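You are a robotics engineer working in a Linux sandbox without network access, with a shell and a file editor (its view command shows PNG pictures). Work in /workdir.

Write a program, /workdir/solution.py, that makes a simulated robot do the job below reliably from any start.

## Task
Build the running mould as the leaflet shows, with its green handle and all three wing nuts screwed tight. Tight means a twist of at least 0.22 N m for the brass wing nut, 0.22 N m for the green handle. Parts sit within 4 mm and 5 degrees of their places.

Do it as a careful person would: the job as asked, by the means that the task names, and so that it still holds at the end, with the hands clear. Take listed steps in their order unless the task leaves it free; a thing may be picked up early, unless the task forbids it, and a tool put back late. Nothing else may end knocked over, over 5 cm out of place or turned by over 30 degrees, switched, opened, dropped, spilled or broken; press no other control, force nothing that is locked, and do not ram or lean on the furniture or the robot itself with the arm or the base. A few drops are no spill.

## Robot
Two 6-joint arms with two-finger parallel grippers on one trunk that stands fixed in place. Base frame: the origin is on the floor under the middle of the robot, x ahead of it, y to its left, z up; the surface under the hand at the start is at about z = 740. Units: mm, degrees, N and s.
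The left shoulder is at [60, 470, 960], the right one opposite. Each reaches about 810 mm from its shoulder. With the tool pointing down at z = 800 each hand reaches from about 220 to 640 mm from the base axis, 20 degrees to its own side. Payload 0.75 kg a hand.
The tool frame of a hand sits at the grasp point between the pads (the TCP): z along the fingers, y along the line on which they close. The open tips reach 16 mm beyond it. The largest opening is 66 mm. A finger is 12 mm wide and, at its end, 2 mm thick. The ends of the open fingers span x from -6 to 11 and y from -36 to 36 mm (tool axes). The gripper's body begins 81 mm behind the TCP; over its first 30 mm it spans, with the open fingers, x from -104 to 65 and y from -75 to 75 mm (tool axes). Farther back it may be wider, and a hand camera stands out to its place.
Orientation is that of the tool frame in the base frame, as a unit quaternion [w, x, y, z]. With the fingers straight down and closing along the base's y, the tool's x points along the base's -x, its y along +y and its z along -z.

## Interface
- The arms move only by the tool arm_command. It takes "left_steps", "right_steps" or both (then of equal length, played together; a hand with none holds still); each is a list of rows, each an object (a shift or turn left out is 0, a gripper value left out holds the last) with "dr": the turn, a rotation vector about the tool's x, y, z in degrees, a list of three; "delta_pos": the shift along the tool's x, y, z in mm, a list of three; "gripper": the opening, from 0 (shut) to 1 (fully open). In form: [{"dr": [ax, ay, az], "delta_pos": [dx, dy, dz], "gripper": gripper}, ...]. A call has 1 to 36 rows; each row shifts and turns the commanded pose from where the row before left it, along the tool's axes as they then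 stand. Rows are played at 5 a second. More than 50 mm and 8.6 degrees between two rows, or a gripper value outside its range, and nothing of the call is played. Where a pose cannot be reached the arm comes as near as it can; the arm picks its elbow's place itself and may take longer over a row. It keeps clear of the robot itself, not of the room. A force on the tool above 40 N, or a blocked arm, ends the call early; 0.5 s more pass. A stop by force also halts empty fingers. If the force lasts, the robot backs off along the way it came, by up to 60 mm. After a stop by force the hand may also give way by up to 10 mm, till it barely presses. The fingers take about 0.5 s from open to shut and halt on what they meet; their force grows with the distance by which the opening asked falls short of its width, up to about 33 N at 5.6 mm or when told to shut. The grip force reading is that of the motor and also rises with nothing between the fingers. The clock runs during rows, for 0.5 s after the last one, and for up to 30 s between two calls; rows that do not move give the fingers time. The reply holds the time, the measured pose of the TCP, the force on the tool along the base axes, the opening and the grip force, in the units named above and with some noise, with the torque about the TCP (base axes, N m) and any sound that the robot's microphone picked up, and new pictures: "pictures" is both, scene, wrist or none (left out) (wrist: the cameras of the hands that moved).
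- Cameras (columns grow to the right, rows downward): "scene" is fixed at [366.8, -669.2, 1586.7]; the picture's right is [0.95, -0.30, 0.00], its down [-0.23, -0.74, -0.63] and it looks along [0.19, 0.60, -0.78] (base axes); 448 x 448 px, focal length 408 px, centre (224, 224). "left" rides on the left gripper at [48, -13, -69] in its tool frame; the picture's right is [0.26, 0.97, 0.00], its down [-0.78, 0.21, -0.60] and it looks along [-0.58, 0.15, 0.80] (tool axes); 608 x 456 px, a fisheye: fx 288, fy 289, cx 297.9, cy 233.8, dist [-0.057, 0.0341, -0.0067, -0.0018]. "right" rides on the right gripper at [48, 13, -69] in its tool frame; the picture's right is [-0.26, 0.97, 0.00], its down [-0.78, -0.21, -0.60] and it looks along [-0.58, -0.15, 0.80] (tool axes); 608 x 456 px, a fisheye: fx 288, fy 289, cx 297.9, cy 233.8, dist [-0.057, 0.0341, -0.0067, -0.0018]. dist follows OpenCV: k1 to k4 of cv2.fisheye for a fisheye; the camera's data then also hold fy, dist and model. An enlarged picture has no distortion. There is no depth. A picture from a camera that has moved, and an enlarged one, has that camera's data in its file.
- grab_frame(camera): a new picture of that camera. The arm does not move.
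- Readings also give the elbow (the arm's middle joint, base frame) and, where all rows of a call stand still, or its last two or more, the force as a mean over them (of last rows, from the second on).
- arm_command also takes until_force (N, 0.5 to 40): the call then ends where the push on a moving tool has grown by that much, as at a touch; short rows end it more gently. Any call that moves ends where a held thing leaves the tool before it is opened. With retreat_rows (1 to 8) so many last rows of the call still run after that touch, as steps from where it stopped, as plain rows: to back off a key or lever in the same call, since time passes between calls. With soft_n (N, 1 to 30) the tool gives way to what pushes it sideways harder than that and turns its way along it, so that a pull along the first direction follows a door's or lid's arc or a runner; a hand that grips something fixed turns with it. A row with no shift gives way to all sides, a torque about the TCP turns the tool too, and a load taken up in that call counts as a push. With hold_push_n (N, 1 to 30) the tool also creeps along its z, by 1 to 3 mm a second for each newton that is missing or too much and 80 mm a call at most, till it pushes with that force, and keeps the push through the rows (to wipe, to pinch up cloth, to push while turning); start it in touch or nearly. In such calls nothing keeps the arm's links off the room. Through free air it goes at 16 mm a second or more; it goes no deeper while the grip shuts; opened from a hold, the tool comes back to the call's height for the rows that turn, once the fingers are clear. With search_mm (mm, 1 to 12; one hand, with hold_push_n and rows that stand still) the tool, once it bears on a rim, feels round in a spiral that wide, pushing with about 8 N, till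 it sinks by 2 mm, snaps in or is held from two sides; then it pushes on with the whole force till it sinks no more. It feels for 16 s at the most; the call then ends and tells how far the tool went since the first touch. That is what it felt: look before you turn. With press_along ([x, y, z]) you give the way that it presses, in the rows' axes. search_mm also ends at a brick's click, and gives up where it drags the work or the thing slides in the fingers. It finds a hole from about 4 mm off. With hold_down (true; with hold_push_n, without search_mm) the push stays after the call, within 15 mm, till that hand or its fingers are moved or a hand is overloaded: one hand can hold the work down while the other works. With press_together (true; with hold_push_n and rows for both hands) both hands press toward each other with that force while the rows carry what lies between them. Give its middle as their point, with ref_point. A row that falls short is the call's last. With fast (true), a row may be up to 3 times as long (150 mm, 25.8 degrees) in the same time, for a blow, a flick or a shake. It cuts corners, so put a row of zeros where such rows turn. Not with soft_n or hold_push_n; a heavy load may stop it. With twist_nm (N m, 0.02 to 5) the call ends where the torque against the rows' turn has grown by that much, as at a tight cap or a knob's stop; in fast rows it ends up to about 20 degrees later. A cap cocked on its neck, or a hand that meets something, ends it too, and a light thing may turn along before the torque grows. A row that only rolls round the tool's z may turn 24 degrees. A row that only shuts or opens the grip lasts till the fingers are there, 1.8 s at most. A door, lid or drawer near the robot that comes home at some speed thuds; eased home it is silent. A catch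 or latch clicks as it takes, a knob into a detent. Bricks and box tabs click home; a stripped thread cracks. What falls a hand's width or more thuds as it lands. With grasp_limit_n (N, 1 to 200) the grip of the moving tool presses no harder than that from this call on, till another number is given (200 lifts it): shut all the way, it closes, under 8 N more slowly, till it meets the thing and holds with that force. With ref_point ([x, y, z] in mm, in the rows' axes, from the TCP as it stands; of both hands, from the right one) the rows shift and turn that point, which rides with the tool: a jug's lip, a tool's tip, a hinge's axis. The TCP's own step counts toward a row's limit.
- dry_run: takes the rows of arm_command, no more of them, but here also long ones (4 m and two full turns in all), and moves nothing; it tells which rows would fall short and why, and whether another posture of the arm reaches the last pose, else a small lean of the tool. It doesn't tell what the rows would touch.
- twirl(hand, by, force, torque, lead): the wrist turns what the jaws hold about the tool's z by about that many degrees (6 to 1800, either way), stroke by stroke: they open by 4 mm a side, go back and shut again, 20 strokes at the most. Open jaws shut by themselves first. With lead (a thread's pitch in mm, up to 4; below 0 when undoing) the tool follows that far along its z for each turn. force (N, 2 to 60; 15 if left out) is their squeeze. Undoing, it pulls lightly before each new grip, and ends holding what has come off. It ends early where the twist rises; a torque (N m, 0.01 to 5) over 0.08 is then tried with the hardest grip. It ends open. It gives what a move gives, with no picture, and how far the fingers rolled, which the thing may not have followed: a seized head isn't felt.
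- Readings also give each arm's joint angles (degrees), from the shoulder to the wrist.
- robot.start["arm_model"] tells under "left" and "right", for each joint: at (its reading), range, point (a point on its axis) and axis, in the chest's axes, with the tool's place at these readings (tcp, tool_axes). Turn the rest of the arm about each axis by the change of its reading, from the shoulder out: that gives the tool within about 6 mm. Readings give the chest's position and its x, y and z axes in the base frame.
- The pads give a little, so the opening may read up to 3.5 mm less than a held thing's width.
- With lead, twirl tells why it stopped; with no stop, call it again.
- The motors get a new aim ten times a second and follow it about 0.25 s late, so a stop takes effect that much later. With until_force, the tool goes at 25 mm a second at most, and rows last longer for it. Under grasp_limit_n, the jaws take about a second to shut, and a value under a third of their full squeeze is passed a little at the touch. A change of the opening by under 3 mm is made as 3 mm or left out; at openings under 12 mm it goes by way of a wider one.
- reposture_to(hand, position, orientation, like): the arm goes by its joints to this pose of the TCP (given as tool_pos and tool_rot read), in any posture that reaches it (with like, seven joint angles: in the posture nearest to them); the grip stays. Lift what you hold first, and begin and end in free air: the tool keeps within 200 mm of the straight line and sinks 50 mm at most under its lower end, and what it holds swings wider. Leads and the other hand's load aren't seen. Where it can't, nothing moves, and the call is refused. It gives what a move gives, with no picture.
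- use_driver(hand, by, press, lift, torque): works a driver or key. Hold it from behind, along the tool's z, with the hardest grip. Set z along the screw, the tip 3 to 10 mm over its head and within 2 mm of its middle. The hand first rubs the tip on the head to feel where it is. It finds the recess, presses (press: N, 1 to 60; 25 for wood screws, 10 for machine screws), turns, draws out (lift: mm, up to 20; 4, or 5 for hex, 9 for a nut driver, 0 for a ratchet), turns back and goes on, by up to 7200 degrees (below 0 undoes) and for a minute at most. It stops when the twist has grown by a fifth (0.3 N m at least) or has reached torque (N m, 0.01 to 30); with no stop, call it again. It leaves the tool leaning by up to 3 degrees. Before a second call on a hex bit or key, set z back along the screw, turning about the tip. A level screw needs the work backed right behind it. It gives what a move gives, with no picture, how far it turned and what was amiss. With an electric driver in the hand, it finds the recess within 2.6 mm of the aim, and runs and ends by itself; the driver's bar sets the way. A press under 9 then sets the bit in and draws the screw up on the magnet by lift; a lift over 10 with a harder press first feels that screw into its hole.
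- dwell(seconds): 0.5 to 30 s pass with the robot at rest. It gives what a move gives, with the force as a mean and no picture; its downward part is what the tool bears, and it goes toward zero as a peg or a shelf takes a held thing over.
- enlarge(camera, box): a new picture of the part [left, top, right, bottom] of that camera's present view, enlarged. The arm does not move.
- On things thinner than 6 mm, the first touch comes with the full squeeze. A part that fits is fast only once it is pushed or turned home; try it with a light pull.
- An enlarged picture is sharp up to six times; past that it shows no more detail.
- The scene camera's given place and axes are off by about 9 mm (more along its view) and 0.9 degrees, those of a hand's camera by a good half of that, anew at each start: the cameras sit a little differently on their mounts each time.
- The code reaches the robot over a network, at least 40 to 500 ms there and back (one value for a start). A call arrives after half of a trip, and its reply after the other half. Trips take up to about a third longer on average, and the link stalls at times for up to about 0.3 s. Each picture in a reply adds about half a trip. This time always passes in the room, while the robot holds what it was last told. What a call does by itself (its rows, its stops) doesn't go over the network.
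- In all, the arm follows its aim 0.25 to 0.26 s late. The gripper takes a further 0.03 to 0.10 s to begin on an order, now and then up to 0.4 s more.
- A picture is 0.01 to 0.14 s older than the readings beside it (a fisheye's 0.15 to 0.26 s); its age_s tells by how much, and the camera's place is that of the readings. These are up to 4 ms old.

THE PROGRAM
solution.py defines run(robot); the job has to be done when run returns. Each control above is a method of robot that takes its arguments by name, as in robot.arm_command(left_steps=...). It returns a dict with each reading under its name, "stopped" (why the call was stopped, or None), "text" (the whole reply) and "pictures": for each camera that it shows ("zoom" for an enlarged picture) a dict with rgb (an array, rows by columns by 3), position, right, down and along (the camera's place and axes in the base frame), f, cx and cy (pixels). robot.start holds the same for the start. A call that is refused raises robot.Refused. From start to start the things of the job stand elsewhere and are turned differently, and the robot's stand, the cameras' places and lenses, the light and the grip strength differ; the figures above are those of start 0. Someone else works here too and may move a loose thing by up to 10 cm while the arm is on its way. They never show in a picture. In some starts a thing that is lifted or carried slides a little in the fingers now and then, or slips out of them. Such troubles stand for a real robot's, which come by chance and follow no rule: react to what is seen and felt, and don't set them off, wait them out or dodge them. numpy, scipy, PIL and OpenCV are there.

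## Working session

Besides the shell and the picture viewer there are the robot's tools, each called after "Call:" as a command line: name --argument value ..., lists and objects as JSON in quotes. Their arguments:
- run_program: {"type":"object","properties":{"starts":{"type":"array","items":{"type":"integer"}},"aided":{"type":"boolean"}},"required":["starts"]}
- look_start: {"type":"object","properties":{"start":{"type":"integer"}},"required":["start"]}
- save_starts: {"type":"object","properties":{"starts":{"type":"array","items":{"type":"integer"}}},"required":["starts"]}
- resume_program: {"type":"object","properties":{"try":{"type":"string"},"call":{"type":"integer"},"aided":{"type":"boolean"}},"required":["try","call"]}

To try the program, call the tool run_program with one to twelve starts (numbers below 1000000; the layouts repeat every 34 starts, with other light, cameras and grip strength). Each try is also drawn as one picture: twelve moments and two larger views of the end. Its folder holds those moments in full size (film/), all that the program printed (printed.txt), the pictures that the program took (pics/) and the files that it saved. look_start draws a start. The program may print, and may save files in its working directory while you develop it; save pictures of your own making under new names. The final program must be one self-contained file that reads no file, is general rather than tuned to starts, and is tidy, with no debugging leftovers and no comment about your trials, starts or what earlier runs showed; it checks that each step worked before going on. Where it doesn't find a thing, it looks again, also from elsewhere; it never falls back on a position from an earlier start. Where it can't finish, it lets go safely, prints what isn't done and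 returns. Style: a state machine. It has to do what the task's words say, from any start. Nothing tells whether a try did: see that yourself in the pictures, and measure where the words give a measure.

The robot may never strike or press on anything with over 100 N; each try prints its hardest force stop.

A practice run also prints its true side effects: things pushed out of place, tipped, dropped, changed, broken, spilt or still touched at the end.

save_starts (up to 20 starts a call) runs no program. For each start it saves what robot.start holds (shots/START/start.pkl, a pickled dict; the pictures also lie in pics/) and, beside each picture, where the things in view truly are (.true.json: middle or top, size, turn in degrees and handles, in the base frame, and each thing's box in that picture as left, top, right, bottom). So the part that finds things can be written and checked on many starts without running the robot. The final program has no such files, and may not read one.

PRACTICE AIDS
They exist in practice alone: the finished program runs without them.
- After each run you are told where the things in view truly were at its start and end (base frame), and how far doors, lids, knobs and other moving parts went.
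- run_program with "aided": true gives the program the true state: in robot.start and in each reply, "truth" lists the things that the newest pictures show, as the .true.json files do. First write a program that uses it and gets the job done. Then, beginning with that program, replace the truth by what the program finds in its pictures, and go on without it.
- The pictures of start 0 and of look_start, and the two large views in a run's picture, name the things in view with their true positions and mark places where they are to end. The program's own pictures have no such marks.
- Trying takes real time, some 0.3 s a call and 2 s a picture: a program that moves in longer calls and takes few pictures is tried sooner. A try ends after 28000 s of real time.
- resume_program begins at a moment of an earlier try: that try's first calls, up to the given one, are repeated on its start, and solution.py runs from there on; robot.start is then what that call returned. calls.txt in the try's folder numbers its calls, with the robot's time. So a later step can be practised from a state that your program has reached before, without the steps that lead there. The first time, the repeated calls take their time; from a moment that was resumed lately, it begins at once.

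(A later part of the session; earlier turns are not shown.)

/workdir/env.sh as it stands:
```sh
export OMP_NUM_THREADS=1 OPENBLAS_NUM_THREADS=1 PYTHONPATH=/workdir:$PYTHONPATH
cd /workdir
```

```bash
. /workdir/env.sh; cd /workdir; for r in 38 47 48 55; do echo "--- $r"; grep "Lost\|Stuck\|Setback\|Stopped\|doubt [^l]\|slide \|site\|draw" runs/058_start$r/trace.txt | sed 's/  */ /g' | cut -c1-200; done
```

```text
--- 38
[72] site? [ 340. -120.] -100.00 14.05 36.75
[72] site? [400. 80.] 40.00 15.06 35.33
[72] site? [340. 140.] -80.00 20.05 46.50
[72] site? [ 420. -120.] 140.00 21.41 43.51
[72] site [400. 80.] 40.00 (364.97909332124266, 38.86967884008774)
[127] slide template left [46.19 19.13 0. ] 3.08 False
[132] Lost set_slipper:2751>make_room:2734>slide:2101>confirm:1875 : the template is not where it was
[346] Setback put_on:2758>lower:2313 : the stock does not go home
[1003] Setback screw_on:2767>clamp:2776>wrench:2602>release:2509>lean:1980>posture:949 : the left arm cannot reach [399. 81. 844.]
[1004] Setback recover:2842>free_hands:2804>back_off:1964>line:956>posture:949 : the left arm cannot reach [399. 81. 864.]
[1288] Lost put_on:2757>bring:2136>pick:2019>confirm:1875 : the brace is not where it was
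[1366] doubt brace 0.00 0.82 [88.53 3.16 -0.05 0.05 -0.01 -0.14]
[1667] Stuck screw_on:2764>start_thread:2428>present:2390>bring:2129>slide:2096 : there is no free way to move the nut
[1746] draw away None
[1746] Stuck screw_on:2764>start_thread:2428>present:2390>bring:2129>slide:2096 : there is no free way to move the nut
[1825] draw away None
[1825] Stuck screw_on:2764>start_thread:2428>present:2390>bring:2129>slide:2096 : there is no free way to move the nut
[1903] draw away None
[1903] Stuck screw_on:2764>start_thread:2428>present:2390>bring:2129>slide:2096 : there is no free way to move the nut
--- 47
[72] site? [360. 140.] 140.00 4.74 36.44
[72] site? [280. -20.] -100.00 5.30 32.77
[72] site? [300. 60.] -80.00 5.45 31.94
[72] site? [320. -60.] -110.00 6.05 33.16
[72] site? [340. 0.] -120.00 6.09 33.87
[72] site? [360. -20.] 140.00 6.29 34.06
[72] site? [360. 20.] 40.00 6.29 36.21
[72] site? [280. -80.] -80.00 6.47 34.98
[72] site? [360. 100.] 170.00 6.48 37.59
[72] site? [380. 40.] 130.00 7.22 38.37
[72] site? [360. -20.] -40.00 7.42 34.51
[72] site? [420. -40.] 80.00 7.63 35.25
[72] site [300. 60.] -80.00 (163.96790467185295, 102.61530744280299)
[95] slide template left [ 0. 50. 0.] 11.51 False
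[757] Lost put_on:2757>bring:2136>pick:2034>withdraw:1952>line:959>follow:937>play:918 : the brace has slipped out of the fingers
[1289] Setback screw_on:2764>start_thread:2428>present:2390>bring:2136>pick:2018>reach:1943>go:1013>route:1007 : no free way for the left arm
[1358] Setback screw_on:2764>start_thread:2428>present:2390>bring:2136>pick:2018>reach:1943>go:1013>route:1007 : no free way for the left arm
[1427] Setback screw_on:2764>start_thread:2428>present:2390>bring:2136>pick:2018>reach:1943>go:1013>route:1007 : no free way for the left arm
[1497] Setback screw_on:2764>start_thread:2428>present:2390>bring:2136>pick:2018>reach:1943>go:1013>route:1007 : no free way for the left arm
--- 48
[72] site? [340. 80.] 180.00 7.42 33.85
[72] site? [340. -20.] -40.00 7.62 35.07
[72] site? [320. 140.] 140.00 7.63 34.44
[72] site? [380. -20.] 70.00 7.86 35.80
[72] site? [ 240. -100.] -100.00 7.86 57.86
[72] site? [320. 60.] 0.00 8.26 34.89
[72] site? [320. 20.] 140.00 8.87 33.21
[72] site? [340. -80.] -100.00 8.90 35.67
[72] site? [340. -40.] 150.00 8.91 33.23
[72] site? [ 320. -160.] 30.00 8.91 40.08
[72] site? [280. -60.] -110.00 8.95 32.28
[72] site? [380. 60.] 90.00 9.03 54.90
[72] site [280. -60.] -110.00 (188.57006346717145, 62.96287697047615)
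[94] slide brace right [ 61.23 -147.82 0. ] 30.96 True
[161] slide template left [19.13 46.19 0. ] 3.99 False
[190] Setback set_slipper:2751>make_room:2740>put_aside:2743>bring:2136>pick:2018>reach:1943>go:1013>route:1007 : no free way for the right arm
--- 55
[72] site? [320. -80.] -110.00 6.29 35.73
[72] site? [360. -20.] 140.00 6.57 35.88
[72] site? [280. 80.] -80.00 7.45 35.48
[72] site? [280. -40.] -100.00 7.49 35.42
[72] site? [360. -40.] -30.00 7.77 37.87
[72] site? [ 360. -120.] 0.00 7.82 83.48
[72] site? [400. -60.] 140.00 7.97 39.32
[72] site? [360. -40.] -120.00 8.42 38.31
[72] site? [ 360. -140.] 40.00 8.53 38.86
[72] site? [ 300. -120.] -80.00 8.63 37.44
[72] site? [360. -80.] 170.00 8.85 37.46
[72] site? [420. -60.] 110.00 8.95 37.54
[72] site [320. -80.] -110.00 (256.89296546440926, 8.401611545764798)
[98] slide slipper right [ -0. -50. 0.] 23.41 True
[264] Setback put_on:2757>bring:2140>hand_over:2074>reach:1943>go:1013>route:1007 : no free way for the left arm
[1148] Setback screw_on:2764>start_thread:2428>present:2391>reach:1943>posture:949 : the right arm cannot reach [ 279. -180. 891.]
```

```bash
. /workdir/env.sh; cd /workdir; wc -l src/*.py
```

```text
    39 src/dev0.py
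    56 src/dev1.py
    22 src/e10.py
    23 src/e11.py
    19 src/e12.py
    30 src/e2.py
    11 src/e3.py
    22 src/e4.py
    30 src/e5.py
    13 src/e6.py
     5 src/e7.py
     9 src/e8.py
    33 src/e9.py
     8 src/go.py
     6 src/go1.py
    45 src/kin0.py
   119 src/p1_geometry.py
   186 src/p2_shapes.py
   204 src/p3_vision.py
   292 src/p4_arms.py
   231 src/p5_motion.py
   249 src/p6_finding.py
   523 src/p7_planning.py
   339 src/p8_handling.py
   475 src/p9_building.py
   251 src/p9z_job.py
    75 src/vis0.py
    67 src/x0.py
    15 src/x1.py
    14 src/x2.py
    14 src/x3.py
    20 src/x4.py
     9 src/x5.py
    21 src/x6.py
    10 src/x7.py
    15 src/x8.py
    29 src/x9.py
  3529 total
```

```bash
. /workdir/env.sh; cd /workdir; cat src/p5*.py
```

```text
# ---------------------------------------------------------------- moving about

PARK = np.array([-30, -35, 120, 0, 90, 0.0])
SURVEY = np.array([[-13, -14, 129, -21, 51, -59], [-6, -12, 127, -20, 54, -106], [-5, 18, 94, -23, 56, -52],
                   [41, 24, 92, -63, 80, -106], [42, 43, 61, -53, 98, -128], [56, 45, 51, -42, 54, -128],
                   [33, 28, 76, -24, 52, -148], [36, 17, 106, 65, 56, 9], [55, 10, 99, -9, 79, 41],
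                   [15, 17, 82, 6, 64, 149], [-12, 10, 108, 55, 35, 133]], float)
FAR = 40.0
TRUNK = Body('trunk', Shape().block((0, 187), (-900, 900), (700, 847)).done(2000), np.eye(4))


class Setback(Exception):
    """A move that did not work; the state machine looks again and tries once more."""


class Stopped(Setback):
    """The robot has ended a move early."""


class Lost(Setback):
    """A part is not where it was taken to be."""

    def __init__(self, body, why):
        super().__init__(f'the {body.name} {why}')
        self.body = body


def separation(a, b):
    """How far two bodies are apart, up to FAR; below 0 where they meet."""
    least = FAR
    if norm(a.centre - b.centre) < a.shape.radius + b.shape.radius + FAR:
        for one, other in ((a, b), (b, a)):
            points = apply(inv(other.T) @ one.T, one.shape.skin)
            points = points[(np.abs(points - other.shape.centre) < other.shape.half + FAR).all(1)]
            if len(points):
                least = min(least, float(other.shape.distance(points).min()))
    return least


def limb_gap(limbs, body):
    if norm(limbs - body.centre).min() > body.shape.radius + LIMB + FAR:
        return FAR
    return float(body.shape.distance(apply(inv(body.T), limbs)).min() - LIMB)


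def arm_gap(arm, q, moving, other, their_q):
    """How near an arm and the bodies that move with it come to the other arm."""
    limbs, theirs, their_hand = arm.limbs(q), other.limbs(their_q), other.hand(other.tool(their_q))
    return min(norm(limbs[:, None] - theirs).min() - 2 * LIMB, limb_gap(limbs, their_hand),
               *(min(limb_gap(theirs, body), separation(body, their_hand)) for body in moving))


def room(arm, q, moving, bodies):
    """How near an arm and the bodies that move with it come to the robot's trunk and to these bodies on the bench."""
    limbs = arm.limbs(q)
    least = min(limbs[:, 2].min() - LIMB - BENCH, *(separation(part, TRUNK) for part in moving))
    for body in bodies:
        least = min(least, *(separation(part, body) for part in moving), limb_gap(limbs, body))
    return float(least)


def lowest(body):
    return float(apply(body.T, body.shape.corners)[:, 2].min() - BENCH)


class Rig:
    """Both arms and the things on the bench: moves that keep clear of them, and pictures."""

    def __init__(self, robot):
        self.robot = robot
        self.arms = [Arm(name, robot.start) for name in ('left', 'right')]
        self.bodies, self.reserved, self.bench = [], [], None
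        self.failures = collections.Counter()
        self.random = np.random.default_rng(0)

    def other(self, arm):
        return self.arms[arm is self.arms[0]]

    def others(self, *bodies):
        return [body for body in self.bodies if body not in bodies]

    def named(self, name):
        return [body for body in self.bodies if body.name == name]

    def call(self, control, **arguments):
        try:
            reply = getattr(self.robot, control)(**arguments)
        except self.robot.Refused as refusal:
            raise Setback(f'{control} was refused: {refusal}') from refusal
        if 'left_tool_pos' in reply:
            for arm in self.arms:
                arm.read(reply)
                if arm.load:
                    arm.load.T = arm.tool() @ arm.hold
        return reply

    def dropped(self, arm):
        """The setback of a load that has gone; till it is found, it is taken to lie right below."""
        body, arm.load = arm.load, None
        body.T = shifted(body.T, -lowest(body) * Z)
        return Lost(body, 'has slipped out of the fingers')

    def play(self, arm, aims, **options):
        """Sends the arm's aim through these joint angles, one row each. A stop makes both arms lose their aims."""
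        aims = [aim for a, b in zip([arm.aim] + aims, aims) for aim in arm.bridge(a, b)]
        for first in range(0, len(aims), 36):
            why = 'refused'
            try:
                reply = self.call('arm_command', **{arm.name + '_steps': [arm.row(aim) for aim in aims[first:first + 36]]}, **options)
                why = reply['stopped'] or 'out of reach' * ('out of reach' in reply['text'])
            finally:
                for each in self.arms if why else []:
                    each.push, each.adrift = 0.0, True
                    each.told(each.aim_for(each.q))
            if 'left the tool' in why:
                if arm.load:
                    raise self.dropped(arm)
                return
            if why:
                raise Stopped(f'the {arm.name} arm was stopped: {why}')

    def follow(self, arm, path, pace=1.0, relax=True):
        """Leads the readings through these postures, at this share of the full speed.

        Relaxed, the arm ends with no strain on its joints' friction, so that it stays where it is.
        """
        aims, start = [], arm.q
        for goal in path:
            count = int(np.ceil(arm.effort(start, goal) / pace))
            way = np.clip((goal - start) / 0.06, -1, 1)
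            shares = np.linspace(0, 1, max(count, 1) + 1)[1:]
            if goal is path[-1] and count > 1:
                shares = np.r_[shares[:-1], 1 - 0.45 / count, 1 - 0.12 / count, 1]
            aims += [arm.aim_for(q, way) for q in start + shares[:, None] * (goal - start)]
            start = goal
        self.play(arm, aims + aims[-1:] + [aims[-1], arm.aim_for(start)] * relax)

    def resume(self, arm):
        """Tells the arm its aim anew, as after a stop; it has to stand in free air."""
        arm.told(arm.aim_for(arm.q))
        self.call('reposture_to', hand=arm.name, position=arm.sent[:3, 3].tolist(), like=np.insert(arm.aim, 2, 0).tolist(),
                  orientation=Rotation.from_matrix(arm.sent[:3, :3]).as_quat()[[3, 0, 1, 2]].tolist())
        arm.adrift = False

    def posture(self, arm, T):
        q = arm.postures(T)
        if np.isnan(q).any():
            raise Setback(f'the {arm.name} arm cannot reach {T[:3, 3].round()}')
        return q

    def line(self, arm, T, speed=60.0):
        """Moves the tool straight to a pose at so many mm a second."""
        start = arm.tool()
        count = int(max(np.array(gap(start, T)) / [15, 6])) + 1
        path = [self.posture(arm, blend(start, T, share)) for share in np.linspace(0, 1, count + 1)[1:]]
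        if np.abs(np.diff([arm.q] + path, axis=0)).max() > 60:
            raise Setback(f'the {arm.name} wrist would have to flip')
        self.follow(arm, path, speed / 225)

    def settle(self, arm, T, within=0.8, tries=5, tips=circle(15, 3, 10)):
        """Corrects the aim till these points of the tool stand where they are at T; tells the miss."""
        goal = self.posture(arm, T)
        for attempt in range(tries + 1):
            miss = norm((apply(arm.tool(), tips) - apply(T, tips)) * [1, 1, 0.6]).max()
            if miss < within or attempt == tries:
                return miss
            self.follow(arm, [arm.spared(goal)], 0.2)

    def view(self, arm):
        picture = self.call('grab_frame', camera=arm.name)['pictures'][arm.name]
        view = View(picture, arm.camera(), [arm.hand(whole=False), self.other(arm).hand()])
        view.arm, view.q, view.width = arm, arm.q, arm.width
        return view

    def clearance(self, arm, q):
        """How near the arm and its load come to the bench, the things on it and the other arm."""
        T, other = arm.tool(q), self.other(arm)
        moving = [arm.hand(T)] + ([arm.load.at(T @ arm.hold)] if arm.load else [])
        return min(room(arm, q, moving, self.others(arm.load)), *map(lowest, moving), arm_gap(arm, q, moving, other, other.q))

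    def passable(self, arm, path, ends, margin):
        """Whether a path keeps the margin, or near its ends no less than they have."""
        counts = [int(3 * arm.effort(a, b)) + 2 for a, b in zip(path, path[1:])]
        steps = np.vstack([np.linspace(a, b, n)[1:] for a, b, n in zip(path, path[1:], counts)])
        if min((ry(q[1]) @ (UPPER_ARM + ry(q[2]) @ Z * FOREARM))[0] for q in steps) < OUTREACH - 20:
            return False
        for index in self.random.permutation(len(steps) - 1):
            needed = min(margin, ends[0] + 2 * index - 1, ends[1] + 2 * (len(steps) - index - 2) - 1)
            if self.clearance(arm, steps[index]) < needed:
                return False
        return True

    def route(self, arm, goal):
        """Postures that lead to the goal over and round everything."""
        ends = self.clearance(arm, arm.q), self.clearance(arm, goal)
        for margin in (30, 15):
            for attempt in range(40):
                rise = (0, 50, 100, 170)[attempt % 4]
                via = [arm.raised(arm.q, rise), arm.raised(goal, rise)] if rise else []
                if attempt >= 4:
                    middle = (arm.q + goal) / 2 + self.random.normal(size=6) * [10, 0, 0, 20, 20, 30]
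                    middle[1:3] += self.random.uniform(0, 0.8, 2) * (PARK - middle)[1:3]
                    via.insert(len(via) // 2, np.clip(middle, LIMITS[:, 0] + 10, LIMITS[:, 1] - 10))
                if self.passable(arm, [arm.q] + via + [goal], ends, margin):
                    return via + [goal]
        raise Setback(f'no free way for the {arm.name} arm')

    def go(self, arm, goal):
        if (arm.adrift or np.abs(arm.aim - arm.aim_for(arm.q)).max() > 1.3) and self.clearance(arm, arm.q) > 10:
            self.resume(arm)
        if np.abs(goal - arm.q).max() > 1.5:
            self.follow(arm, self.route(arm, goal), 0.7 if arm.load else 1.0)

    def grip(self, arm, opening, **options):
        arm.opening = float(np.clip(opening, 0, OPEN))
        self.play(arm, [arm.aim] * 3, **options)

    def survey(self, vary=0.0):
        """Pictures of the whole bench from high above it, in postures varied by so many degrees."""
        views = []
        for arm in self.arms:
            self.go(arm, PARK)
        for arm in [arm for arm in self.arms if not arm.load]:
            for q in SURVEY:
                self.follow(arm, [q + vary * self.random.uniform(-1, 1, 6) * [0.5, 0, 0, 1, 1, 2]])
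                self.play(arm, [arm.aim] * 2)
                views.append(self.view(arm))
            self.follow(arm, [PARK])
        return views
```

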